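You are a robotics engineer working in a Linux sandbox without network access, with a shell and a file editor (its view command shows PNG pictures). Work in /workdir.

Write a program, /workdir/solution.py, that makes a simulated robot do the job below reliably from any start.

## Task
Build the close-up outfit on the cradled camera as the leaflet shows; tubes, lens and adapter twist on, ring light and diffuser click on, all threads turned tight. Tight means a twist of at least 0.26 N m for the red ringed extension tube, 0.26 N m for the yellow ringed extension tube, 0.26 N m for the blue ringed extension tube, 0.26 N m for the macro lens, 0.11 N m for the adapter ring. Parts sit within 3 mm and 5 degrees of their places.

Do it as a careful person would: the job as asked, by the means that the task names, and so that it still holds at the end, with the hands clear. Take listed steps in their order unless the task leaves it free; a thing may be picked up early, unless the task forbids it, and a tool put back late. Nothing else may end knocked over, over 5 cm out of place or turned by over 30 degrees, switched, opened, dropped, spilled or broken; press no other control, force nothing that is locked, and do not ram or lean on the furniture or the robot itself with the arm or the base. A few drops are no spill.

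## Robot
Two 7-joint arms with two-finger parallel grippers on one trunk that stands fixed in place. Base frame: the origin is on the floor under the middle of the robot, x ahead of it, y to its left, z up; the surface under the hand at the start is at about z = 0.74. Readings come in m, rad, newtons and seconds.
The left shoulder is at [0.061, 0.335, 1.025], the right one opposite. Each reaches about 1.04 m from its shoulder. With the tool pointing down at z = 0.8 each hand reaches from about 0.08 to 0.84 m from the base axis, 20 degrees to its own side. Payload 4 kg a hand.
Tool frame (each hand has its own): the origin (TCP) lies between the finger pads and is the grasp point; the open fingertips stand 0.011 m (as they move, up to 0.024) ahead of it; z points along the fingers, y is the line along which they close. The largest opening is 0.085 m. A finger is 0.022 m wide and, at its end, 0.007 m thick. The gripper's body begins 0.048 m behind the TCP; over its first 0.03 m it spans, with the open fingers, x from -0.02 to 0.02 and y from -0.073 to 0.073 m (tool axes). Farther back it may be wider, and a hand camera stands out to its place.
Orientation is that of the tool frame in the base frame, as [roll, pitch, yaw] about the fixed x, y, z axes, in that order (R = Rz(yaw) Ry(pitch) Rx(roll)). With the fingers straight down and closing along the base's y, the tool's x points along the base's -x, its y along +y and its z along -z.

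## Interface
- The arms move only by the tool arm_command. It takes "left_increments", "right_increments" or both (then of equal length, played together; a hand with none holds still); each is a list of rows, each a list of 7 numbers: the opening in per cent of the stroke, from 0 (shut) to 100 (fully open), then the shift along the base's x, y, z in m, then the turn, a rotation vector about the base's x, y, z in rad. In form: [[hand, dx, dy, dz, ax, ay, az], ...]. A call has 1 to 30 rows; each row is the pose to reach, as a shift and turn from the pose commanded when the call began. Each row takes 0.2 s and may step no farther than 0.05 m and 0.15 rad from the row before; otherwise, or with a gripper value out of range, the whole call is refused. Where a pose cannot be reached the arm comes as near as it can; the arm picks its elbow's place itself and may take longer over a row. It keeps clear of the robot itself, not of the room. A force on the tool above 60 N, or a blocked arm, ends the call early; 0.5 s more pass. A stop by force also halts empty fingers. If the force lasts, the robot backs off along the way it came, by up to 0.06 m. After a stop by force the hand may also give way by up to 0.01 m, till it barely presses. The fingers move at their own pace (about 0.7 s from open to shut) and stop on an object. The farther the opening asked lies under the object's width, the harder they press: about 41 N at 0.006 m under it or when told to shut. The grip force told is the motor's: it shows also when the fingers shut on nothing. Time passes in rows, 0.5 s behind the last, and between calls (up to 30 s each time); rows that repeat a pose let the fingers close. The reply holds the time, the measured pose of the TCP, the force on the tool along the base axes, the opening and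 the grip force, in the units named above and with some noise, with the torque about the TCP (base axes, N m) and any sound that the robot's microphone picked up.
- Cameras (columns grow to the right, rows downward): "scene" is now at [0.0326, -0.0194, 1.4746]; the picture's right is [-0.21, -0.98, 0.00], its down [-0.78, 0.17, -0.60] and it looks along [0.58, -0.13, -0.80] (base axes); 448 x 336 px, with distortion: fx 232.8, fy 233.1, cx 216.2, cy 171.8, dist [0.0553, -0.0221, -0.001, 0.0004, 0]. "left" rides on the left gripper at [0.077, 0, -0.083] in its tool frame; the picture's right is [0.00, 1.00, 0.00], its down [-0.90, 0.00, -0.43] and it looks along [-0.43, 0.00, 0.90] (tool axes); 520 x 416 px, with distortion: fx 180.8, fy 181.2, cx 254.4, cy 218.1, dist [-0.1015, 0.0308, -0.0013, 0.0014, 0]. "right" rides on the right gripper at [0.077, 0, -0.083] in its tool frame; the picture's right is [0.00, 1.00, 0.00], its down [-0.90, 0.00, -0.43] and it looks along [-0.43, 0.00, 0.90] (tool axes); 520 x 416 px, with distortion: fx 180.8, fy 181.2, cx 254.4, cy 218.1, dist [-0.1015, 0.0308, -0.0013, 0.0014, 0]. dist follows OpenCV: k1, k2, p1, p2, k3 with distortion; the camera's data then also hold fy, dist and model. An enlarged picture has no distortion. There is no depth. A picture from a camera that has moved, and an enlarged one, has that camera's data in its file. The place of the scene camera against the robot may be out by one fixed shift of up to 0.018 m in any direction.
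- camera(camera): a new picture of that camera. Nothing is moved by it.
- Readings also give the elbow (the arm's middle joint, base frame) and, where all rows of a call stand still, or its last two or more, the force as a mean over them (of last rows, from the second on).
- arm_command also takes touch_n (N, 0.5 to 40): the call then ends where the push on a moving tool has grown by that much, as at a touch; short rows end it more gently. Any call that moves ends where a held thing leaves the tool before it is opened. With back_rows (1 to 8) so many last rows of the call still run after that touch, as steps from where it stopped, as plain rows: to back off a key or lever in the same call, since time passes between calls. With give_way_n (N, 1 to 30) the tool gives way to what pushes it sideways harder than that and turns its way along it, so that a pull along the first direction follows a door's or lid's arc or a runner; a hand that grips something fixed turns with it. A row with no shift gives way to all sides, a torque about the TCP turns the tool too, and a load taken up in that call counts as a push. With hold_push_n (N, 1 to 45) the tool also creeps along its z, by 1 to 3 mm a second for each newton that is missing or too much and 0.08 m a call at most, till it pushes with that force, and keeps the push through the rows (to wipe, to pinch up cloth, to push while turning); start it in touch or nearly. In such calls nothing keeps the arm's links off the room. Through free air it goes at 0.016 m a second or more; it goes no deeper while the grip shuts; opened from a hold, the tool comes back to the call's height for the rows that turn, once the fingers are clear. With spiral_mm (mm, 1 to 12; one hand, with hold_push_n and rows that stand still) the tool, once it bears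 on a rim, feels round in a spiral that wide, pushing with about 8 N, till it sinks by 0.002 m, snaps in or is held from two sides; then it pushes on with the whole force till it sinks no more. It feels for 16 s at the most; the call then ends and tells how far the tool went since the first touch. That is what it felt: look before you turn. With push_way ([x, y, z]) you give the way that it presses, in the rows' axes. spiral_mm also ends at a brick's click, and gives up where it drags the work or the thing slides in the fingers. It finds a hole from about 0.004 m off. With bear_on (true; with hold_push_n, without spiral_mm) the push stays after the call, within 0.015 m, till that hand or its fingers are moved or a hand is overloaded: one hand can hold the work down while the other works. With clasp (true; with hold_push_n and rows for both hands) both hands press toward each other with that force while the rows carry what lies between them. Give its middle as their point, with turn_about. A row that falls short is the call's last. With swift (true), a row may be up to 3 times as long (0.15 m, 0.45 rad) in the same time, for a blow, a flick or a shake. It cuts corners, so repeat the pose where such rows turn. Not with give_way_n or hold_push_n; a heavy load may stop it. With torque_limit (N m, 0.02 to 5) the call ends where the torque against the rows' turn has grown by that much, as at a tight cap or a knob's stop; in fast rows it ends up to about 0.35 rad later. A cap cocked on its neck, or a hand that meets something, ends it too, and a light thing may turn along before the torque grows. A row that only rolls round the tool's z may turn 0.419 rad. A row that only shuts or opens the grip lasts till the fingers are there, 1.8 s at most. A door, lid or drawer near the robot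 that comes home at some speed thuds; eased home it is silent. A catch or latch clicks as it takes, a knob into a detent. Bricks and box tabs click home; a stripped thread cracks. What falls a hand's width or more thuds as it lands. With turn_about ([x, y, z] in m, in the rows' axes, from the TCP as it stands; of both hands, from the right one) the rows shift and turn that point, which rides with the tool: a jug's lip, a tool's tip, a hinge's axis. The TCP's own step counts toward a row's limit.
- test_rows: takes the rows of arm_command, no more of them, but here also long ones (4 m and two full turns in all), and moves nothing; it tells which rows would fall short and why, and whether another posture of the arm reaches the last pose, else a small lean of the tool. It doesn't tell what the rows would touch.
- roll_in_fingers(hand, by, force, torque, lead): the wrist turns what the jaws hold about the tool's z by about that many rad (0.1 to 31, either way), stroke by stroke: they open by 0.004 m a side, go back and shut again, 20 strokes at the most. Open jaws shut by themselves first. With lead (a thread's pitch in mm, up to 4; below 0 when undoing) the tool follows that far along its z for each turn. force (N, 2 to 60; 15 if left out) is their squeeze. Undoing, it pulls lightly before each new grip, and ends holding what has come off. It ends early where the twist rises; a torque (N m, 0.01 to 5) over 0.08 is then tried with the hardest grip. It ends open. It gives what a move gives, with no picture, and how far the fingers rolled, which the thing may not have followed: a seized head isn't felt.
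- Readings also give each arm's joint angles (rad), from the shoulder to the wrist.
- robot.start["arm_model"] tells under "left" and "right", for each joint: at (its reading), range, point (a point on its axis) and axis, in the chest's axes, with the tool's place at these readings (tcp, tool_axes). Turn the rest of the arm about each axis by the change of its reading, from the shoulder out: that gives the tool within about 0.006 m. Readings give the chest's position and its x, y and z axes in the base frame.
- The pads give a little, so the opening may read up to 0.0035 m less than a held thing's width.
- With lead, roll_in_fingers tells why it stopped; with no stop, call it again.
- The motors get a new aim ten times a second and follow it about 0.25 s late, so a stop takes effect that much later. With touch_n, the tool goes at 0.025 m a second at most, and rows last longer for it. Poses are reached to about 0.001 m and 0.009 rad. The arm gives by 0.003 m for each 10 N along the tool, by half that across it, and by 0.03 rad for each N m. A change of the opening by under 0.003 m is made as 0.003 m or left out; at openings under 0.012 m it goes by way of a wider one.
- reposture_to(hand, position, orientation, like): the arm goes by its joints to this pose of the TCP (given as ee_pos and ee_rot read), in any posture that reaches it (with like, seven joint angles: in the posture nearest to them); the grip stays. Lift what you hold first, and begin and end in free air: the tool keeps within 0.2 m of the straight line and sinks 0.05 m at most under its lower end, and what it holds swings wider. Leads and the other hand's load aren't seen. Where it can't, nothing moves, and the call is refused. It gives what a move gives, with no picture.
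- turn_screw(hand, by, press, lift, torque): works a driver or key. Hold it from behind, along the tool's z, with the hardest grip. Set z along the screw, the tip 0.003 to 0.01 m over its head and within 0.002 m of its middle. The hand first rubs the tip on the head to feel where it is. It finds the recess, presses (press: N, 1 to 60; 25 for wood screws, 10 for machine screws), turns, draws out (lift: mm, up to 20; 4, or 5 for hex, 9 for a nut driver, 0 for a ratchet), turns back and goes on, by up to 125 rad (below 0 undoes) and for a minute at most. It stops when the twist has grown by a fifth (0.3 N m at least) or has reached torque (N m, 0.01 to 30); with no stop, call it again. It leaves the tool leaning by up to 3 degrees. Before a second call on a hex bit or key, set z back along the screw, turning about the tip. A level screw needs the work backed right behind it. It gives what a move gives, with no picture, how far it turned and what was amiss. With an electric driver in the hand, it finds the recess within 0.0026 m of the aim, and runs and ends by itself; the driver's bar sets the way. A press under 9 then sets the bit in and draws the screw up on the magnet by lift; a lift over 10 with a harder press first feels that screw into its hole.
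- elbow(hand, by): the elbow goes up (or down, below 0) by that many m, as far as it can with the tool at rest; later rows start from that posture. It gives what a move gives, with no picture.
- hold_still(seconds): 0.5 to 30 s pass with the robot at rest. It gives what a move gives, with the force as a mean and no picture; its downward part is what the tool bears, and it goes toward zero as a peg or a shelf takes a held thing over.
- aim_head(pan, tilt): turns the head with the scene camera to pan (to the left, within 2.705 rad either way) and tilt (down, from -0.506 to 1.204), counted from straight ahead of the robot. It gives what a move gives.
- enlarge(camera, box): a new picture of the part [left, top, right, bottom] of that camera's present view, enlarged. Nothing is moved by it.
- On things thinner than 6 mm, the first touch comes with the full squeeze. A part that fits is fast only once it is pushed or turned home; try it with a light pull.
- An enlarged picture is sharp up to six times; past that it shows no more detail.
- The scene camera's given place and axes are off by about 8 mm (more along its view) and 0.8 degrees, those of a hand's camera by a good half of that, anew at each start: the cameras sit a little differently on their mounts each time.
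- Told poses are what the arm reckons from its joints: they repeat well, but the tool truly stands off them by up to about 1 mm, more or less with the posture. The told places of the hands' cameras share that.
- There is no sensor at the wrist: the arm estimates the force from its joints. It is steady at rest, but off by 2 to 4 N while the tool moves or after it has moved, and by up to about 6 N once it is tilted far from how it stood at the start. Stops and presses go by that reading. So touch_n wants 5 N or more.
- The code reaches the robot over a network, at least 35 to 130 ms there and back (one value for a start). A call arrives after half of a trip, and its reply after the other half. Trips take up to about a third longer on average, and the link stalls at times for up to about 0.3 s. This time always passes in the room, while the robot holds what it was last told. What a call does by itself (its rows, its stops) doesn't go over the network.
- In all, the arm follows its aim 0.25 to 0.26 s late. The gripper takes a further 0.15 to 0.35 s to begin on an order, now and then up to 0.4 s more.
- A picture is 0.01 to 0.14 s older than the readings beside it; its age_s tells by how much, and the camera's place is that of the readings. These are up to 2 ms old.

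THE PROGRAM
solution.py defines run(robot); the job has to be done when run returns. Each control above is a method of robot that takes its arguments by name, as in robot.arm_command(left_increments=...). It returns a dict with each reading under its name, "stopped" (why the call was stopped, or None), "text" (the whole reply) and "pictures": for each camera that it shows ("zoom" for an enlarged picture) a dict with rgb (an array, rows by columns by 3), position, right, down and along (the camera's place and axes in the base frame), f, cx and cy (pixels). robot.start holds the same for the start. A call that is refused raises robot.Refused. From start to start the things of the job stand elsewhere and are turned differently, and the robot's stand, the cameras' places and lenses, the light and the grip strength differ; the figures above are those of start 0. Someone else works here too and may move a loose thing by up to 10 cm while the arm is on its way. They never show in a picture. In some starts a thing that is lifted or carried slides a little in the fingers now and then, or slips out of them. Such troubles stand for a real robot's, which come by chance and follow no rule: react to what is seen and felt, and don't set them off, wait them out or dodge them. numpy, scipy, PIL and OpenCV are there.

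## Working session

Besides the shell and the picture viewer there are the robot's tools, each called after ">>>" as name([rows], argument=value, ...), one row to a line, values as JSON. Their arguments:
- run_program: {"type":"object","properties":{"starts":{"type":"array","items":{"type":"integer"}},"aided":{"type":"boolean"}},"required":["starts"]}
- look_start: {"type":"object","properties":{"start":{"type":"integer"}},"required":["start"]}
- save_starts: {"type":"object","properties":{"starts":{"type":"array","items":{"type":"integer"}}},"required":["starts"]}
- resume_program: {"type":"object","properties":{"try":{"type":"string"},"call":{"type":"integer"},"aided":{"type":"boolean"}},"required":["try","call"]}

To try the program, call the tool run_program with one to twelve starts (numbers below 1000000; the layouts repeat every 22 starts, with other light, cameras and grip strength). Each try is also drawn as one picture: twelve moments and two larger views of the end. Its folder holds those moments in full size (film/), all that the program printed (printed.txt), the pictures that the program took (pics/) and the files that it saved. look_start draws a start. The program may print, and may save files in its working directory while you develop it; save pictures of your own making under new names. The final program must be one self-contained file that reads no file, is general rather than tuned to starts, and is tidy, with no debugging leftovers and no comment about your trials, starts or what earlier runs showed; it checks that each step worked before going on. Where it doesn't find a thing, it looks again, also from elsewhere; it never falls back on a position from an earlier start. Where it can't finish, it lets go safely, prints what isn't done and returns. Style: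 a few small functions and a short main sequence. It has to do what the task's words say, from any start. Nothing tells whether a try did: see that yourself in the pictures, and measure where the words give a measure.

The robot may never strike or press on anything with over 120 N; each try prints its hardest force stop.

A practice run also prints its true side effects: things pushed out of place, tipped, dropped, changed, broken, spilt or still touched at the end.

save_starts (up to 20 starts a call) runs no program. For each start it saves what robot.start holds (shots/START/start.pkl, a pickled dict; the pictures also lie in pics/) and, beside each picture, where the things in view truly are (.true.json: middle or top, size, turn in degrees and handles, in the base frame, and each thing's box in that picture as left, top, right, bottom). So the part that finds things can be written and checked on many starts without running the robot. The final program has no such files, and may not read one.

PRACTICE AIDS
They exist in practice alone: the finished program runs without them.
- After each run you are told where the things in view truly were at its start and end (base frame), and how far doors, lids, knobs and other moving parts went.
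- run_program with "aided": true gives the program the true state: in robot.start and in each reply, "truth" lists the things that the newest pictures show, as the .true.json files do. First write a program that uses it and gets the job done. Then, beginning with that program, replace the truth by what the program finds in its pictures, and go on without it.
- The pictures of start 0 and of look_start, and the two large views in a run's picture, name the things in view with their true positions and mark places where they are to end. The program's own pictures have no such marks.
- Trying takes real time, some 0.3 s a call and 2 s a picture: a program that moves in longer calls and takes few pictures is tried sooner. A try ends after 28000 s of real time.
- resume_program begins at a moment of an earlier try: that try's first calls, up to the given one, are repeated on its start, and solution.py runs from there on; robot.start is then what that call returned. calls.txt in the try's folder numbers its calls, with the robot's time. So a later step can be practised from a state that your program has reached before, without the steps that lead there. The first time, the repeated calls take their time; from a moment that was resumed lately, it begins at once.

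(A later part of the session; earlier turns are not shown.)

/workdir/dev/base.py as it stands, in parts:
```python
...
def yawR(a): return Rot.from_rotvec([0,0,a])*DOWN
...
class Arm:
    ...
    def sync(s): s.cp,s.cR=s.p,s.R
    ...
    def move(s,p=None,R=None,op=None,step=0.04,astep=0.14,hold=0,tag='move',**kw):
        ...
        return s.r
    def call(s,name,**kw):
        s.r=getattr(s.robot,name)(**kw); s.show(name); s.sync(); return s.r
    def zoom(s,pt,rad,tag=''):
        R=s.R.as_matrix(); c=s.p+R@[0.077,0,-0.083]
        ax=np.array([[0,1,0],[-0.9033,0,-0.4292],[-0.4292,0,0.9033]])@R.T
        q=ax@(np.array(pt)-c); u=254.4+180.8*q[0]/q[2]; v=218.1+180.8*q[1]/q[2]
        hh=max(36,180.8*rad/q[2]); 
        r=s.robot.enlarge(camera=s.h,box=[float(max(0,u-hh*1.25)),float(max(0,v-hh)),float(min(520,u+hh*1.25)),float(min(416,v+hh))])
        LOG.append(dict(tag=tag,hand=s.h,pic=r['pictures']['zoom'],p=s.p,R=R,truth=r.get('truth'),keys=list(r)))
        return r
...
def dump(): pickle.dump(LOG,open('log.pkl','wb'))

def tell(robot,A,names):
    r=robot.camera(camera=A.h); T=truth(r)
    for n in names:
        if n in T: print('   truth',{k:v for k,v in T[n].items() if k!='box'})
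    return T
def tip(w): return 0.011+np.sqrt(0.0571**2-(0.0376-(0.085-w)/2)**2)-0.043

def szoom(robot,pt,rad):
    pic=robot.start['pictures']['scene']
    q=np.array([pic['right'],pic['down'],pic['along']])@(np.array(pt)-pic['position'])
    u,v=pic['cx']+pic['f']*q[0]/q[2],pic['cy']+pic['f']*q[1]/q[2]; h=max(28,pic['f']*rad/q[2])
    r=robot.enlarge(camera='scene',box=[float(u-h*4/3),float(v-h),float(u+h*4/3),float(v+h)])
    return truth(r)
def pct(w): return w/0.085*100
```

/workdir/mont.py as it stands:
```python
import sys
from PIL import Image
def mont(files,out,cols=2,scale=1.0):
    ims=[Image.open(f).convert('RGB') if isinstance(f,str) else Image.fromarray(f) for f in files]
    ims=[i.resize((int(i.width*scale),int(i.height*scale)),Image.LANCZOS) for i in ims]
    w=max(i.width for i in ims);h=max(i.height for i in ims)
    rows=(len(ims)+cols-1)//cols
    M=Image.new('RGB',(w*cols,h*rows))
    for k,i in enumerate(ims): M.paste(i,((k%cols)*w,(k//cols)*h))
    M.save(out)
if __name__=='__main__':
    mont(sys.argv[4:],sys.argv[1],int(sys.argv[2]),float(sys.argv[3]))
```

```bash
cd /workdir; cat $(ls -d runs/* | tail -1)/printed.txt | sed -e "s/'size'[^]]*\], //; s/err_mm[^]]*\]//" | cut -c1-230; tail -3 $(ls -d runs/* | tail -1)/calls.txt; python3 - <<'E'
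from mont import mont
import glob,json
fs=sorted(glob.glob('runs/010_start21/pics/*zoom.png'))
mont(fs,'pics/a.png',5,0.62)
E
```

```text
[0.20] t=101.5 p=[ 0.5401 -0.1187  0.9401] rot=[-0.0029 -0.0001 -1.6936] F=[-0.2, -1.5, 10.5] M=[0.06, 0.32, -0.02] w=0.0552 ff=42.2 j7=0.894 []
[0.40] t=102.5 p=[ 0.5402 -0.1187  0.9401] rot=[-0.003   0.0002 -1.8986] F=[-0.4, 0.0, 9.2] M=[-0.37, 0.29, -0.07] w=0.0552 ff=42.4 j7=0.714 []
[0.60] t=103.4 p=[ 0.5403 -0.1188  0.94  ] rot=[-0.0031  0.0005 -2.0976] F=[-1.3, -0.1, 8.4] M=[-0.34, 0.16, -0.07] w=0.0552 ff=42.8 j7=0.539 []
[0.67] t=104.2 p=[ 0.5403 -0.1188  0.94  ] rot=[-0.0031  0.0006 -2.1676] F=[0.1, 0.4, 9.1] M=[-0.29, 0.4, -0.15] w=0.0552 ff=42.7 j7=0.476 []
[0.74] t=104.9 p=[ 0.5404 -0.1188  0.94  ] rot=[-0.0025 -0.0006 -2.2356] F=[-1.3, -0.7, 8.7] M=[-0.25, 0.08, -0.11] w=0.0552 ff=42.5 j7=0.419 []
[0.81] t=105.7 p=[ 0.5404 -0.1188  0.94  ] rot=[-0.0031  0.0008 -2.3036] F=[-0.7, -0.1, 8.6] M=[-0.2, 0.19, -0.14] w=0.0552 ff=42.6 j7=0.358 []
[0.88] t=106.4 p=[ 0.5405 -0.1189  0.94  ] rot=[-0.0008  0.0019 -2.3756] F=[-0.9, 0.5, 9.0] M=[-0.31, 0.33, -0.06] w=0.0552 ff=42.8 j7=0.297 []
[0.95] t=107.1 p=[ 0.5405 -0.1188  0.94  ] rot=[-0.0007  0.0019 -2.4466] F=[-1.7, -0.6, 9.3] M=[-0.46, 0.08, -0.22] w=0.0552 ff=42.4 j7=0.232 []
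[1.02] t=107.9 p=[ 0.5405 -0.1189  0.94  ] rot=[-0.0006  0.002  -2.5156] F=[-0.5, -1.3, 8.8] M=[-0.11, 0.29, -0.11] w=0.0552 ff=42.7 j7=0.173 []
[1.05] t=108.6 p=[ 0.5406 -0.1189  0.94  ] rot=[-0.0006  0.002  -2.5466] F=[-0.6, 0.3, 8.9] M=[-0.62, 0.15, 0.03] w=0.0552 ff=42.0 j7=0.145 []
[1.08] t=109.3 p=[ 0.5406 -0.1189  0.94  ] rot=[-0.001   0.0033 -2.5726] F=[-1.5, 0.4, 9.2] M=[-0.34, -0.04, -0.19] w=0.0552 ff=42.7 j7=0.124 []
[1.11] t=110.1 p=[ 0.5404 -0.1189  0.94  ] rot=[ 0.0013  0.0054 -2.6116] F=[0.9, -0.6, 8.4] M=[-0.26, 0.31, -0.04] w=0.0552 ff=42.4 j7=0.089 []
[1.14] t=110.8 p=[ 0.5405 -0.1189  0.94  ] rot=[ 0.0014  0.0054 -2.6376] F=[0.0, 0.3, 9.7] M=[-0.49, 0.31, -0.22] w=0.0552 ff=42.7 j7=0.066 []
[1.17] t=111.6 p=[ 0.5406 -0.1189  0.94  ] rot=[ 0.0015  0.0054 -2.6636] F=[-0.6, -0.1, 9.5] M=[-0.43, 0.26, -0.23] w=0.0552 ff=43.0 j7=0.044 []
[1.20] t=112.3 p=[ 0.5406 -0.1189  0.94  ] rot=[ 0.0016  0.0055 -2.6946] F=[1.6, -1.3, 9.7] M=[-0.19, 0.48, -0.05] w=0.0552 ff=42.6 j7=0.017 []
[1.23] t=113.0 p=[ 0.5405 -0.1188  0.94  ] rot=[ 0.0023  0.0027 -2.7266] F=[1.1, -1.4, 7.0] M=[-0.24, 0.34, -0.11] w=0.0552 ff=42.7 j7=-0.012 []
[1.26] t=113.8 p=[ 0.5406 -0.1189  0.9399] rot=[ 0.0018  0.0055 -2.7526] F=[-0.7, 0.6, 8.3] M=[-0.53, 0.52, -0.15] w=0.0552 ff=42.5 j7=-0.035 []
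[1.29] t=114.5 p=[ 0.5406 -0.1189  0.94  ] rot=[-0.0034  0.0031 -2.7836] F=[0.1, -1.7, 7.8] M=[0.08, 0.24, -0.1] w=0.0552 ff=43.0 j7=-0.065 []
   truth {'name': 'adapter ring', 'centre': [0.54, -0.118, 0.923], 'yaw': -88.0, 'tilt': 0, 'foot_top_z': [0.913, 0.933]}
   truth {'name': 'macro lens', 'centre': [0.54, -0.118, 0.886], 'yaw': 127.0, 'tilt': 0, 'foot_top_z': [0.856, 0.916]}
   truth {'name': 'cradled camera body', 'centre': [0.547, -0.115, 0.774], 'yaw': -89.0, 'tilt': 0, 'foot_top_z': [0.752, 0.796]}
[move] t=116.3 p=[ 0.5405 -0.1191  0.94  ] rot=[-0.0009  0.005  -2.7836] F=[2.1, -1.0, -0.6] M=[0.02, 0.29, -0.11] w=0.0751 ff=0.0 j7=-0.063 []
[move] t=117.3 p=[ 0.5402 -0.1186  0.9886] rot=[-0.0009  0.005  -2.7836] F=[-0.1, 0.4, -1.5] M=[-0.25, 0.0, -0.02] w=0.0751 ff=0.0 j7=-0.063 []
   truth {'name': 'adapter ring', 'centre': [0.54, -0.119, 0.923], 'yaw': -88.0, 'tilt': 0, 'foot_top_z': [0.913, 0.933]}
   truth {'name': 'macro lens', 'centre': [0.54, -0.119, 0.886], 'yaw': 127.0, 'tilt': 0, 'foot_top_z': [0.856, 0.916]}
   truth {'name': 'cradled camera body', 'centre': [0.547, -0.115, 0.774], 'yaw': -89.0, 'tilt': 0, 'foot_top_z': [0.752, 0.796]}
   truth {'name': 'ring light', 'centre': [0.628, -0.315, 0.756], 'yaw': 166.0, 'tilt': 0, 'foot_top_z': [0.748, 0.765]}
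[move] t=119.7 p=[ 0.5953 -0.3148  0.9877] rot=[ 0.0052  0.0027 -1.5706] F=[1.3, 1.3, -0.1] M=[-0.3, 0.17, 0.05] w=0.0404 ff=0.1 j7=1.428 []
[move] t=121.1 p=[ 0.5955 -0.3144  0.8274] rot=[-0.0003 -0.0028 -1.5656] F=[1.0, 0.8, 0.9] M=[-0.25, -0.03, -0.25] w=0.0404 ff=0.0 j7=1.377 []
   truth {'name': 'ring light', 'centre': [0.628, -0.315, 0.756], 'yaw': 166.0, 'tilt': 0, 'foot_top_z': [0.748, 0.765]}
[move] t=122.3 p=[ 0.5951 -0.3146  0.7774] rot=[-0.0003 -0.0028 -1.5656] F=[0.5, 0.6, -0.8] M=[-0.14, -0.08, -0.14] w=0.0404 ff=0.1 j7=1.36 []
[move] t=123.6 p=[ 0.5952 -0.3146  0.7773] rot=[-0.0003 -0.0028 -1.5656] F=[0.8, 0.6, -1.0] M=[-0.15, 0.07, -0.18] w=0.0187 ff=42.7 j7=1.36 []
[move] t=125.2 p=[ 0.595  -0.3153  0.9829] rot=[-0.0019 -0.0013 -1.5656] F=[1.6, 1.0, -1.5] M=[-0.38, -0.04, -0.03] w=0.0187 ff=43.0 j7=1.421 []
   truth {'name': 'ring light', 'centre': [0.628, -0.315, 0.962], 'yaw': 166.0, 'tilt': 0, 'foot_top_z': [0.954, 0.97]}
[move] t=126.8 p=[ 0.507  -0.1184  0.9823] rot=[ 0.006  -0.0028 -1.5676] F=[2.5, 0.9, 0.2] M=[-0.17, 0.29, -0.17] w=0.0187 ff=42.6 j7=0.986 []
[move] t=127.5 p=[ 0.5076 -0.1186  0.9661] rot=[ 0.0067 -0.002  -1.5676] F=[1.4, -0.4, 0.3] M=[0.07, 0.1, -0.41] w=0.0187 ff=43.1 j7=0.984 []
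   truth {'name': 'ring light', 'centre': [0.54, -0.118, 0.945], 'yaw': 166.0, 'tilt': 0, 'foot_top_z': [0.936, 0.954]}
[move] t=128.9 p=[ 0.5076 -0.119   0.9623] rot=[ 0.0083 -0.002  -1.5666] F=[1.0, 0.1, 2.6] M=[-0.49, 0.08, -0.16] w=0.0187 ff=42.8 j7=0.981 ['stopped in row 4 (right hand): the force on the tool changed by as much as was asked; th
sunk -0.0055247305316972195
   truth {'name': 'ring light', 'centre': [0.54, -0.118, 0.941], 'yaw': 166.0, 'tilt': 1, 'foot_top_z': [0.932, 0.95]}
[move] t=130.1 p=[ 0.5075 -0.1189  0.9609] rot=[ 0.0083 -0.002  -1.5666] F=[1.9, 1.0, 0.2] M=[-0.41, 0.11, -0.26] w=0.0336 ff=0.0 j7=0.981 []
[move] t=130.8 p=[ 0.5082 -0.1192  0.9918] rot=[ 0.0036 -0.002  -1.5696] F=[1.3, 1.1, 0.0] M=[-0.37, 0.04, -0.15] w=0.0336 ff=0.0 j7=0.991 []
   truth {'name': 'ring light', 'centre': [0.54, -0.119, 0.942], 'yaw': 166.0, 'tilt': 1, 'foot_top_z': [0.932, 0.952]}
Traceback (most recent call last):
  File "solution.py", line 99, in run
    szoom(robot,m,0.07)
    ~~~~~^^^^^^^^^^^^^^
  File "solution.py", line 57, in szoom
    pic=robot.start['pictures']['scene']
        ~~~~~~~~~~~~~~~~~~~~~~~^^^^^^^^^
KeyError: 'scene'
130 130.1 s arm_command
131 130.8 s arm_command
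132 130.9 s camera
```

View /workdir/pics/a.png

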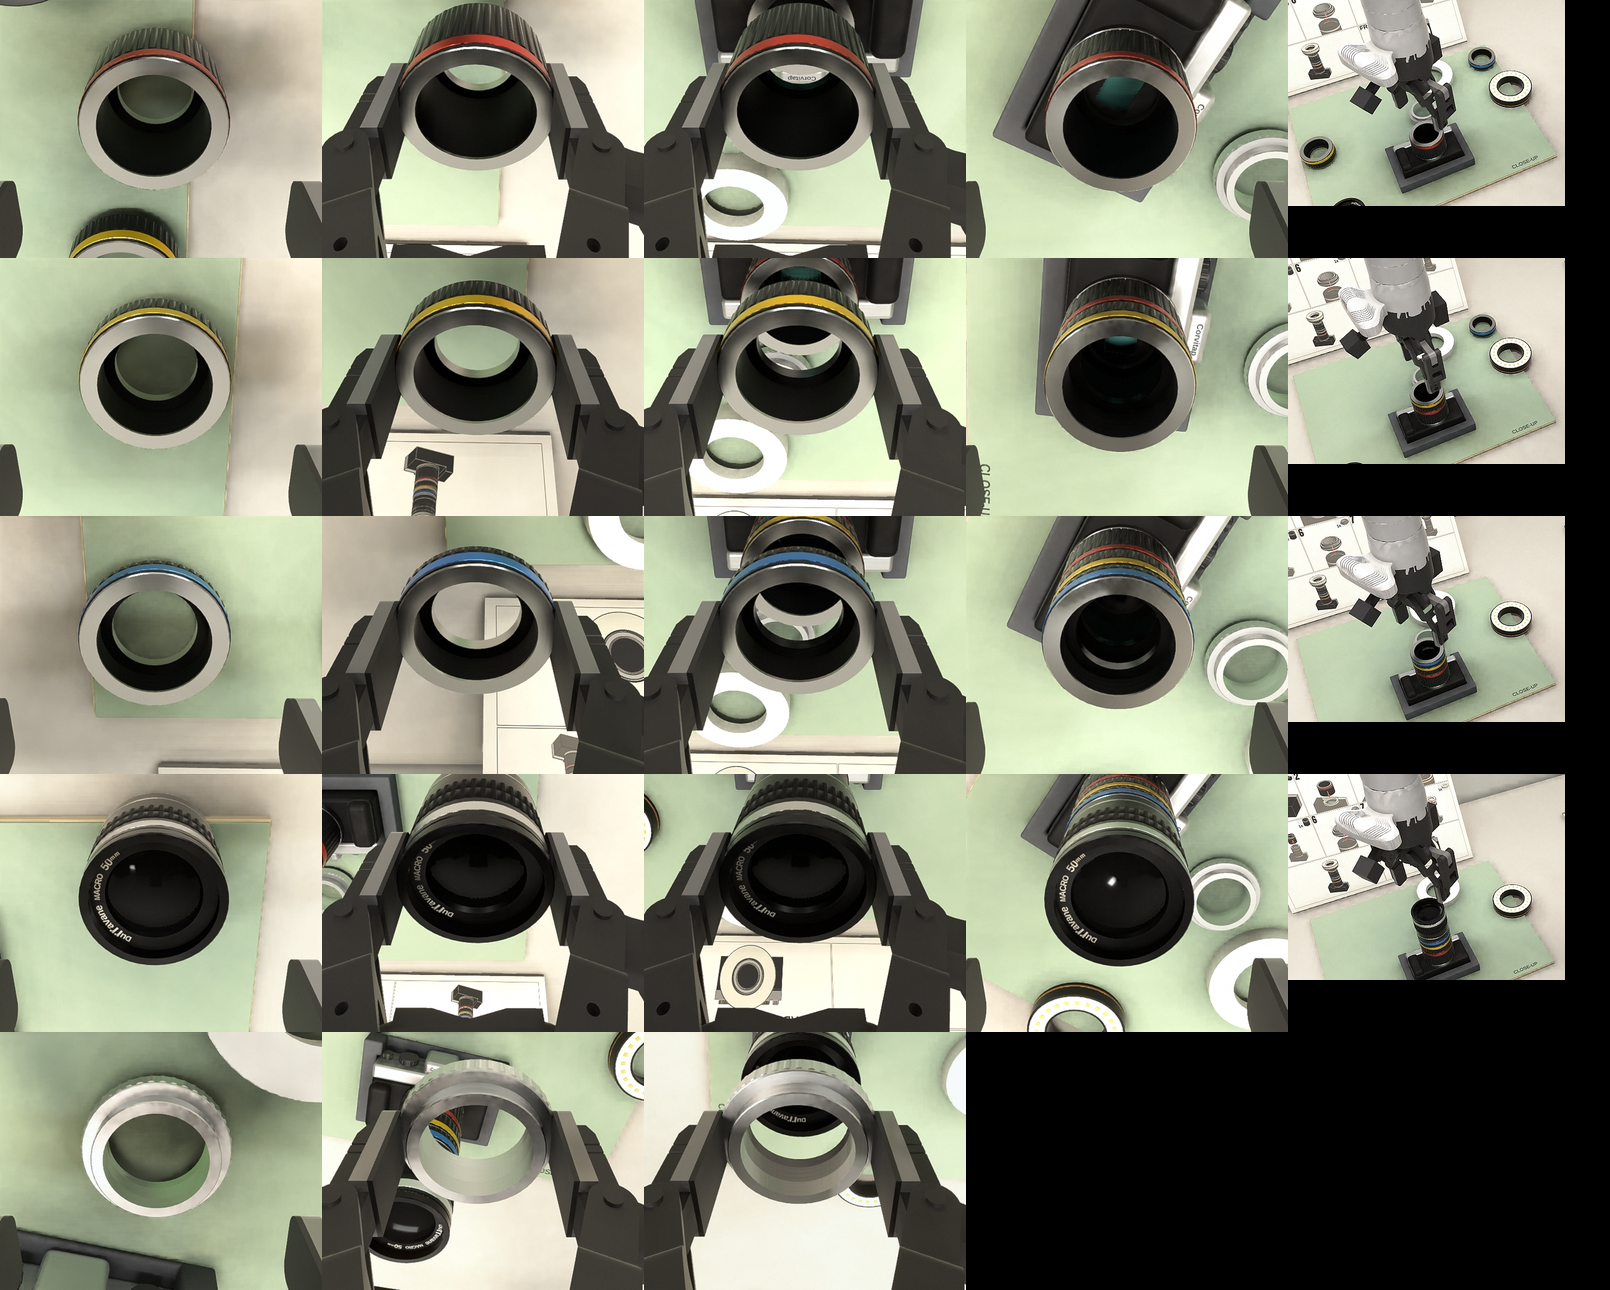

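```bash
cd /workdir; python3 - <<'E'
s=open('dev/base.py').read()
s=s.replace("pic=robot.start['pictures']['scene']","pic=robot.camera(camera='scene')['pictures']['scene']")
open('dev/base.py','w').write(s)
E
cat > dev/e5.py <<'E'
def run(robot):
    A=Arm(robot,'right'); A.op=0
    A.call('roll_in_fingers',hand='right',by=31,force=20,torque=0.2,lead=0.75)
    tell(robot,A,['adapter','macro','cradled'])
    A.call('roll_in_fingers',hand='right',by=6,force=20,torque=0.2,lead=0.75)
    tell(robot,A,['adapter','macro','cradled'])
    A.op=0
    A.move(op=0)
    R0=A.R;a=0
    for da in [0.02]*12:
        a+=da
        A.move(R=Rot.from_rotvec([0,0,-a])*R0,tag='%.2f'%a)
    tell(robot,A,['adapter','macro','cradled'])
    dump()
E
cat dev/base.py dev/e5.py > solution.py
```

```text
(no output)
```

>>> resume_program(try="010_start21", call=91, aided=true)

```text
start 21: the program ran to its end; ended at 181 s after 18 calls; force stops 0; side effects: macro adapter is still touched; picture: runs/012_start21/film.png
truly, at the start (base frame, m): red ringed extension tube middle [0.541, 0.078, 0.768], turned 0.0 degrees; yellow ringed extension tube middle [0.638, 0.061, 0.76], turned 94.0 degrees; blue ringed extension tube middle [0.731, -0.297, 0.757], turned -66.0 degrees; macro lens middle [0.463, 0.039, 0.778], turned -178.0 degrees; adapter ring middle [0.645, -0.14, 0.758], turned -90.0 degrees; ring light middle [0.628, -0.315, 0.756], turned 166.0 degrees; diffuser ring middle [0.727, -0.18, 0.756], turned -90.0 degrees; cradled camera body middle [0.547, -0.115, 0.774], turned -90.0 degrees; close-up work board middle [0.615, -0.115, 0.755], turned -90.0 degrees; blue plug middle [0.499, 0.36, 0.746], turned -90.0 degrees; blue lead middle [0.67,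 0.36, 0.743]; red plug middle [0.499, 0.4, 0.746], turned -90.0 degrees; red lead middle [0.67, 0.4, 0.743]; white plug middle [0.5, -0.58, 0.745], turned -90.0 degrees
truly, at the end (base frame, m): red ringed extension tube middle [0.54, -0.119, 0.807], turned -62.0 degrees; yellow ringed extension tube middle [0.54, -0.119, 0.835], turned 26.0 degrees; blue ringed extension tube middle [0.54, -0.119, 0.852], turned -133.0 degrees; macro lens middle [0.54, -0.119, 0.886], turned 120.0 degrees; adapter ring middle [0.54, -0.119, 0.922], turned -22.0 degrees; ring light middle [0.628, -0.315, 0.756], turned 166.0 degrees; diffuser ring middle [0.727, -0.18, 0.756], turned -90.0 degrees; cradled camera body middle [0.547, -0.115, 0.774], turned -91.0 degrees; close-up work board middle [0.615, -0.115, 0.755], turned -90.0 degrees; red plug middle [0.499, 0.4, 0.746], turned -90.0 degrees; blue plug middle [0.499, 0.36, 0.746], turned -90.0 degrees; close-up leaflet middle [0.91, -0.087, 0.873], turned -91.0 degrees
6, 0.916]}
   truth {'name': 'cradled camera body', 'centre': [0.547, -0.115, 0.774], 'size': [0.108, 0.074, 0.044], 'yaw': -91.0, 'tilt': 0, 'foot_top_z': [0.752, 0.796]}
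[move] t=171.7 p=[ 0.54   -0.1197  0.9405] rot=[-0.0065 -0.0069  2.4856] F=[1.7, 0.6, -0.9] M=[-0.05, 0.2, -0.07] w=0.058 ff=42.7 j7=-0.967 []
[0.02] t=172.5 p=[ 0.5399 -0.1196  0.9405] rot=[-0.0078 -0.0064  2.4726] F=[1.6, -0.1, -0.4] M=[0.06, 0.15, 0.12] w=0.058 ff=42.9 j7=-0.977 []
[0.04] t=173.2 p=[ 0.5399 -0.1196  0.9405] rot=[-0.0066 -0.0068  2.4646] F=[1.8, -0.9, -0.4] M=[-0.05, 0.15, 0.55] w=0.058 ff=42.5 j7=-0.986 []
[0.06] t=173.9 p=[ 0.5398 -0.1195  0.9405] rot=[-0.0078 -0.0063  2.4506] F=[0.9, -0.4, -0.8] M=[-0.05, 0.02, 0.71] w=0.058 ff=43.2 j7=-0.998 []
[0.08] t=174.7 p=[ 0.5398 -0.1195  0.9405] rot=[-0.0057 -0.0042  2.4246] F=[0.7, -0.6, 0.0] M=[-0.3, 0.14, 0.56] w=0.058 ff=42.6 j7=-1.023 []
[0.10] t=175.4 p=[ 0.5398 -0.1195  0.9406] rot=[-0.0062 -0.0053  2.4056] F=[1.3, -0.5, -0.1] M=[-0.35, 0.06, 0.5] w=0.058 ff=43.0 j7=-1.04 []
[0.12] t=176.2 p=[ 0.5398 -0.1195  0.9406] rot=[-0.0086 -0.0043  2.3856] F=[1.2, -0.3, -0.1] M=[-0.09, 0.2, 0.39] w=0.058 ff=42.5 j7=-1.058 []
[0.14] t=176.9 p=[ 0.5401 -0.1197  0.9406] rot=[-0.0074 -0.0047  2.3616] F=[1.5, -0.1, 0.1] M=[-0.15, 0.1, 0.43] w=0.0576 ff=42.2 j7=-1.079 []
[0.16] t=177.7 p=[ 0.5402 -0.1199  0.9406] rot=[-0.0086 -0.004   2.3366] F=[1.1, 0.2, -0.9] M=[-0.2, 0.11, 0.43] w=0.0576 ff=41.5 j7=-1.1 []
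[0.18] t=178.4 p=[ 0.5401 -0.1198  0.9407] rot=[-0.0076 -0.0016  2.3176] F=[-0.5, -1.3, -1.2] M=[-0.07, -0.16, 0.23] w=0.0576 ff=41.0 j7=-1.119 []
[0.20] t=179.1 p=[ 0.5401 -0.1198  0.9407] rot=[-0.0076 -0.0016  2.2986] F=[0.3, -0.5, -0.6] M=[-0.1, 0.0, 0.25] w=0.0571 ff=40.6 j7=-1.134 []
[0.22] t=179.9 p=[ 0.5399 -0.1195  0.9407] rot=[-0.0064 -0.002   2.2726] F=[0.8, -1.0, -0.2] M=[-0.09, 0.01, 0.24] w=0.0571 ff=39.2 j7=-1.157 []
[0.24] t=180.6 p=[ 0.5399 -0.1195  0.9408] rot=[-0.0053 -0.0024  2.2516] F=[0.0, 0.3, -0.1] M=[-0.27, -0.18, 0.01] w=0.0569 ff=38.4 j7=-1.176 []
   truth {'name': 'adapter ring', 'centre': [0.54, -0.119, 0.922], 'size': [0.058, 0.055, 0.02], 'yaw': -22.0, 'tilt': 0, 'foot_top_z': [0.912, 0.932]}
   truth {'name': 'macro lens', 'centre': [0.54, -0.119, 0.886], 'size': [0.057, 0.057, 0.06], 'yaw': 120.0, 'tilt': 0, 'foot_top_z': [0.856, 0.916]}
   truth {'name': 'cradled camera body', 'centre': [0.547, -0.115, 0.774], 'size': [0.108, 0.074, 0.044], 'yaw': -91.0, 'tilt': 0, 'foot_top_z': [0.752, 0.796]}
```

```bash
cd /workdir; cat $(ls -d runs/* | tail -1)/printed.txt | sed -e "s/'size'[^]]*\], //; s/err_mm[^]]*\]//" | cut -c1-330; tail -3 $(ls -d runs/* | tail -1)/calls.txt
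```

```text
[roll_in_fingers] t=157.8 p=[ 0.54   -0.1198  0.9398] rot=[-0.0071 -0.0099  2.5706] F=[0.4, 1.6, 0.6] M=[-0.52, -0.05, -0.2] w=0.0691 ff=0.1 j7=-0.89 ['fingers rolled: 12.566', 'strokes: 6', 'stopped: the twist at the wrist rose to the torque asked for']
   truth {'name': 'adapter ring', 'centre': [0.54, -0.119, 0.922], 'yaw': -21.0, 'tilt': 0, 'foot_top_z': [0.912, 0.932]}
   truth {'name': 'macro lens', 'centre': [0.54, -0.119, 0.886], 'yaw': 120.0, 'tilt': 0, 'foot_top_z': [0.856, 0.916]}
   truth {'name': 'cradled camera body', 'centre': [0.547, -0.115, 0.774], 'yaw': -91.0, 'tilt': 0, 'foot_top_z': [0.752, 0.796]}
[roll_in_fingers] t=170.0 p=[ 0.54   -0.1197  0.9402] rot=[-0.0065 -0.0069  2.4856] F=[1.7, 0.6, -0.9] M=[-0.05, 0.19, -0.08] w=0.0716 ff=0.0 j7=-0.967 ['fingers rolled: 0.017', 'strokes: 2', 'stopped: the twist at the wrist rose to the torque asked for']
   truth {'name': 'adapter ring', 'centre': [0.54, -0.119, 0.922], 'yaw': -21.0, 'tilt': 0, 'foot_top_z': [0.912, 0.932]}
   truth {'name': 'macro lens', 'centre': [0.54, -0.119, 0.886], 'yaw': 120.0, 'tilt': 0, 'foot_top_z': [0.856, 0.916]}
   truth {'name': 'cradled camera body', 'centre': [0.547, -0.115, 0.774], 'yaw': -91.0, 'tilt': 0, 'foot_top_z': [0.752, 0.796]}
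[move] t=171.7 p=[ 0.54   -0.1197  0.9405] rot=[-0.0065 -0.0069  2.4856] F=[1.7, 0.6, -0.9] M=[-0.05, 0.2, -0.07] w=0.058 ff=42.7 j7=-0.967 []
[0.02] t=172.5 p=[ 0.5399 -0.1196  0.9405] rot=[-0.0078 -0.0064  2.4726] F=[1.6, -0.1, -0.4] M=[0.06, 0.15, 0.12] w=0.058 ff=42.9 j7=-0.977 []
[0.04] t=173.2 p=[ 0.5399 -0.1196  0.9405] rot=[-0.0066 -0.0068  2.4646] F=[1.8, -0.9, -0.4] M=[-0.05, 0.15, 0.55] w=0.058 ff=42.5 j7=-0.986 []
[0.06] t=173.9 p=[ 0.5398 -0.1195  0.9405] rot=[-0.0078 -0.0063  2.4506] F=[0.9, -0.4, -0.8] M=[-0.05, 0.02, 0.71] w=0.058 ff=43.2 j7=-0.998 []
[0.08] t=174.7 p=[ 0.5398 -0.1195  0.9405] rot=[-0.0057 -0.0042  2.4246] F=[0.7, -0.6, 0.0] M=[-0.3, 0.14, 0.56] w=0.058 ff=42.6 j7=-1.023 []
[0.10] t=175.4 p=[ 0.5398 -0.1195  0.9406] rot=[-0.0062 -0.0053  2.4056] F=[1.3, -0.5, -0.1] M=[-0.35, 0.06, 0.5] w=0.058 ff=43.0 j7=-1.04 []
[0.12] t=176.2 p=[ 0.5398 -0.1195  0.9406] rot=[-0.0086 -0.0043  2.3856] F=[1.2, -0.3, -0.1] M=[-0.09, 0.2, 0.39] w=0.058 ff=42.5 j7=-1.058 []
[0.14] t=176.9 p=[ 0.5401 -0.1197  0.9406] rot=[-0.0074 -0.0047  2.3616] F=[1.5, -0.1, 0.1] M=[-0.15, 0.1, 0.43] w=0.0576 ff=42.2 j7=-1.079 []
[0.16] t=177.7 p=[ 0.5402 -0.1199  0.9406] rot=[-0.0086 -0.004   2.3366] F=[1.1, 0.2, -0.9] M=[-0.2, 0.11, 0.43] w=0.0576 ff=41.5 j7=-1.1 []
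[0.18] t=178.4 p=[ 0.5401 -0.1198  0.9407] rot=[-0.0076 -0.0016  2.3176] F=[-0.5, -1.3, -1.2] M=[-0.07, -0.16, 0.23] w=0.0576 ff=41.0 j7=-1.119 []
[0.20] t=179.1 p=[ 0.5401 -0.1198  0.9407] rot=[-0.0076 -0.0016  2.2986] F=[0.3, -0.5, -0.6] M=[-0.1, 0.0, 0.25] w=0.0571 ff=40.6 j7=-1.134 []
[0.22] t=179.9 p=[ 0.5399 -0.1195  0.9407] rot=[-0.0064 -0.002   2.2726] F=[0.8, -1.0, -0.2] M=[-0.09, 0.01, 0.24] w=0.0571 ff=39.2 j7=-1.157 []
[0.24] t=180.6 p=[ 0.5399 -0.1195  0.9408] rot=[-0.0053 -0.0024  2.2516] F=[0.0, 0.3, -0.1] M=[-0.27, -0.18, 0.01] w=0.0569 ff=38.4 j7=-1.176 []
   truth {'name': 'adapter ring', 'centre': [0.54, -0.119, 0.922], 'yaw': -22.0, 'tilt': 0, 'foot_top_z': [0.912, 0.932]}
   truth {'name': 'macro lens', 'centre': [0.54, -0.119, 0.886], 'yaw': 120.0, 'tilt': 0, 'foot_top_z': [0.856, 0.916]}
   truth {'name': 'cradled camera body', 'centre': [0.547, -0.115, 0.774], 'yaw': -91.0, 'tilt': 0, 'foot_top_z': [0.752, 0.796]}
107 179.9 s arm_command
108 180.6 s arm_command
109 180.7 s camera
```

```bash
cd /workdir; python3 - <<'E'
s=open('dev/base.py').read()
s=s.replace("""    def call(s,name""","""    def go(s,p=None,R=None,op=None,**kw):
        p=s.cp if p is None else np.array(p,float); R=s.cR if R is None else R
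        s.move(p,R,op,**kw)
        for k in range(2):
            if np.linalg.norm(s.p-p)<0.0004: break
            s.sync(); s.move(p,R,tag='fix')
    def call(s,name""")
open('dev/base.py','w').write(s)
E
cat > dev/e6.py <<'E'
def run(robot):
    A=Arm(robot,'right'); A.op=85
    m=np.array([0.540,-0.119,0.932])
    A.move(m+[0,0,0.06],op=88,step=0.05)
    A.go(m+[0,0,0.06],yawR(-2.5),step=0.05)
    A.zoom(m,0.045,'adapter_on')
    for n,c,rm,H in [('ring',np.array([0.628,-0.315,0.765]),0.0337,0.017),('diffuser',np.array([0.727,-0.18,0.765]),0.0367,0.017)]:
        R=yawR(-1.57)
        g=c+[-rm,0,-0.007+tip(0.021)]
        A.move([g[0],g[1],m[2]+0.04],R,op=pct(0.04),step=0.05)
        A.go(g+[0,0,0.05],step=0.05)
        tell(robot,A,[n])
        A.zoom(c,0.06,n)
        A.go(g,step=0.025)
        A.move(op=0)
        gg=m+(g-c)+[0,0,H]
        A.move([g[0]-0.02,g[1],gg[2]+0.02],step=0.05)
        A.zoom(A.p+(c-g),0.06,n+'_held')
        tell(robot,A,[n])
        A.move(gg+[0,0,0.02],step=0.05)
        A.go(gg+[0,0,0.003],step=0.02)
        A.zoom(A.p+(c-g),0.06,n+'_held')
        tell(robot,A,[n])
        A.move(gg+[0,0,-0.012],step=0.003,touch_n=6)
        print('sunk',A.p[2]-gg[2])
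        tell(robot,A,[n])
        A.move(op=pct(0.034))
        A.move(A.cp+[0,0,0.03],step=0.05)
        T=tell(robot,A,[n])
        szoom(robot,m,0.07)
        top=T[n]['foot_top_z'][1]
        A.move([m[0],m[1],top+0.06],op=pct(0.062))
        A.zoom([m[0],m[1],top],0.06,n+'_loose')
        A.go([m[0],m[1],top+tip(0.062)+0.004])
        A.move(A.cp+[0,0,-0.012],step=0.003,touch_n=6)
        for f in (6,10,14,18,24,32,40):
            A.move(hold=2,hold_push_n=f,tag=str(f))
        T=tell(robot,A,[n,'adapter'])
        m[2]=T[n]['foot_top_z'][1]
        A.move(A.cp+[0,0,0.05])
        A.zoom(m,0.06,n+'_on')
        szoom(robot,m,0.07)
    dump()
E
cat dev/base.py dev/e6.py > solution.py
```

```text
(no output)
```

>>> resume_program(try="012_start21", call=92, aided=true)

```text
start 21: the program ran to its end; ended at 228 s after 90 calls; force stops 0; side effects: none; picture: runs/013_start21/film.png
truly, at the start (base frame, m): red ringed extension tube middle [0.541, 0.078, 0.768], turned 0.0 degrees; yellow ringed extension tube middle [0.638, 0.061, 0.76], turned 94.0 degrees; blue ringed extension tube middle [0.731, -0.297, 0.757], turned -66.0 degrees; macro lens middle [0.463, 0.039, 0.778], turned -178.0 degrees; adapter ring middle [0.645, -0.14, 0.758], turned -90.0 degrees; ring light middle [0.628, -0.315, 0.756], turned 166.0 degrees; diffuser ring middle [0.727, -0.18, 0.756], turned -90.0 degrees; cradled camera body middle [0.547, -0.115, 0.774], turned -90.0 degrees; close-up work board middle [0.615, -0.115, 0.755], turned -90.0 degrees; blue plug middle [0.499, 0.36, 0.746], turned -90.0 degrees; blue lead middle [0.67, 0.36, 0.743]; red plug middle [0.499, 0.4, 0.746], turned -90.0 degrees; red lead middle [0.67, 0.4, 0.743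]; white plug middle [0.5, -0.58, 0.745], turned -90.0 degrees
truly, at the end (base frame, m): red ringed extension tube middle [0.54, -0.119, 0.807], turned -62.0 degrees; yellow ringed extension tube middle [0.54, -0.119, 0.835], turned 26.0 degrees; blue ringed extension tube middle [0.54, -0.119, 0.852], turned -133.0 degrees; macro lens middle [0.54, -0.119, 0.886], turned 120.0 degrees; adapter ring middle [0.54, -0.119, 0.922], turned -21.0 degrees; ring light middle [0.54, -0.119, 0.933], turned 167.0 degrees; diffuser ring middle [0.54, -0.119, 0.944], turned -90.0 degrees; cradled camera body middle [0.548, -0.115, 0.774], turned -91.0 degrees; close-up work board middle [0.615, -0.114, 0.755], turned -90.0 degrees; red plug middle [0.499, 0.4, 0.746], turned -90.0 degrees; blue plug middle [0.499, 0.36, 0.746], turned -90.0 degrees; close-up leaflet middle [0.91, -0.087, 0.873], turned -91.0 degrees
54, -0.118, 0.945], 'size': [0.094, 0.094, 0.017], 'yaw': -90.0, 'tilt': 0, 'foot_top_z': [0.936, 0.953]}
[move] t=214.2 p=[ 0.5392 -0.1195  1.0127] rot=[-0.0013  0.006  -1.5706] F=[0.7, 1.2, -0.4] M=[-0.26, 0.18, 0.02] w=0.0628 ff=0.0 j7=1.023 []
[move] t=215.0 p=[ 0.5398 -0.1194  0.9752] rot=[-0.0013  0.006  -1.5686] F=[0.2, -0.3, -1.0] M=[0.09, -0.08, -0.25] w=0.0628 ff=0.0 j7=1.014 []
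[fix] t=215.8 p=[ 0.5396 -0.1197  0.9762] rot=[-0.0003 -0.0028 -1.5696] F=[-0.9, -0.7, -0.3] M=[-0.04, -0.17, -0.35] w=0.0628 ff=0.2 j7=1.009 []
[fix] t=216.5 p=[ 0.5401 -0.1185  0.9763] rot=[-0.0003 -0.0028 -1.5706] F=[0.0, 0.9, -1.1] M=[-0.15, -0.2, -0.35] w=0.0628 ff=0.0 j7=1.007 []
[move] t=218.0 p=[ 0.5401 -0.1186  0.9707] rot=[-0.0013 -0.0019 -1.5706] F=[0.9, -0.5, 2.7] M=[-0.18, 0.17, -0.11] w=0.0628 ff=0.5 j7=1.005 ['stopped in row 5 (right hand): the force on the tool changed by as much as was asked; the commanded pose now l']
[6] t=219.1 p=[ 0.5402 -0.1185  0.9705] rot=[-0.0003 -0.0028 -1.5706] F=[0.5, -0.8, 6.2] M=[-0.19, 0.24, -0.11] w=0.0628 ff=0.4 j7=1.005 []
[10] t=220.3 p=[ 0.5405 -0.1184  0.9704] rot=[-0.0003 -0.0028 -1.5706] F=[0.0, -1.1, 9.5] M=[-0.24, 0.29, -0.13] w=0.0631 ff=2.0 j7=1.005 []
[14] t=221.9 p=[ 0.5406 -0.1181  0.9708] rot=[ 0.0013 -0.0044 -1.5706] F=[-1.8, -2.4, 14.2] M=[-0.23, 0.31, -0.16] w=0.0607 ff=6.7 j7=1.004 []
[18] t=223.0 p=[ 0.5408 -0.1182  0.9704] rot=[ 0.0083 -0.0052 -1.5706] F=[-3.0, -2.1, 17.6] M=[-0.21, 0.16, -0.12] w=0.0607 ff=7.2 j7=1.004 []
[24] t=224.2 p=[ 0.5404 -0.1183  0.9694] rot=[ 0.0052 -0.0052 -1.5706] F=[-5.1, -3.2, 22.6] M=[-0.29, 0.21, -0.02] w=0.0612 ff=8.7 j7=1.004 ['heard: snap']
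[32] t=225.3 p=[ 0.5407 -0.1182  0.9691] rot=[ 0.0044 -0.0044 -1.5706] F=[-6.5, -4.3, 31.9] M=[-0.34, 0.42, -0.01] w=0.0619 ff=12.2 j7=1.005 []
[40] t=226.9 p=[ 0.5411 -0.1181  0.9689] rot=[ 0.006   0.0003 -1.5706] F=[-5.4, -4.9, 39.0] M=[-0.42, 0.78, -0.13] w=0.0636 ff=17.7 j7=1.007 []
   truth {'name': 'diffuser ring', 'centre': [0.541, -0.118, 0.943], 'size': [0.094, 0.094, 0.017], 'yaw': -91.0, 'tilt': 1, 'foot_top_z': [0.934, 0.952]}
   truth {'name': 'adapter ring', 'centre': [0.541, -0.118, 0.922], 'size': [0.058, 0.055, 0.02], 'yaw': -21.0, 'tilt': 0, 'foot_top_z': [0.912, 0.932]}
[move] t=228.1 p=[ 0.5403 -0.1181  0.9948] rot=[ 0.0028 -0.0028 -1.5706] F=[1.5, -0.6, -0.4] M=[-0.1, 0.1, -0.25] w=0.0619 ff=0.2 j7=1.012 ['stopped in row 2 (right hand): the held thing left the tool; the commanded pose is now the measured one']
```

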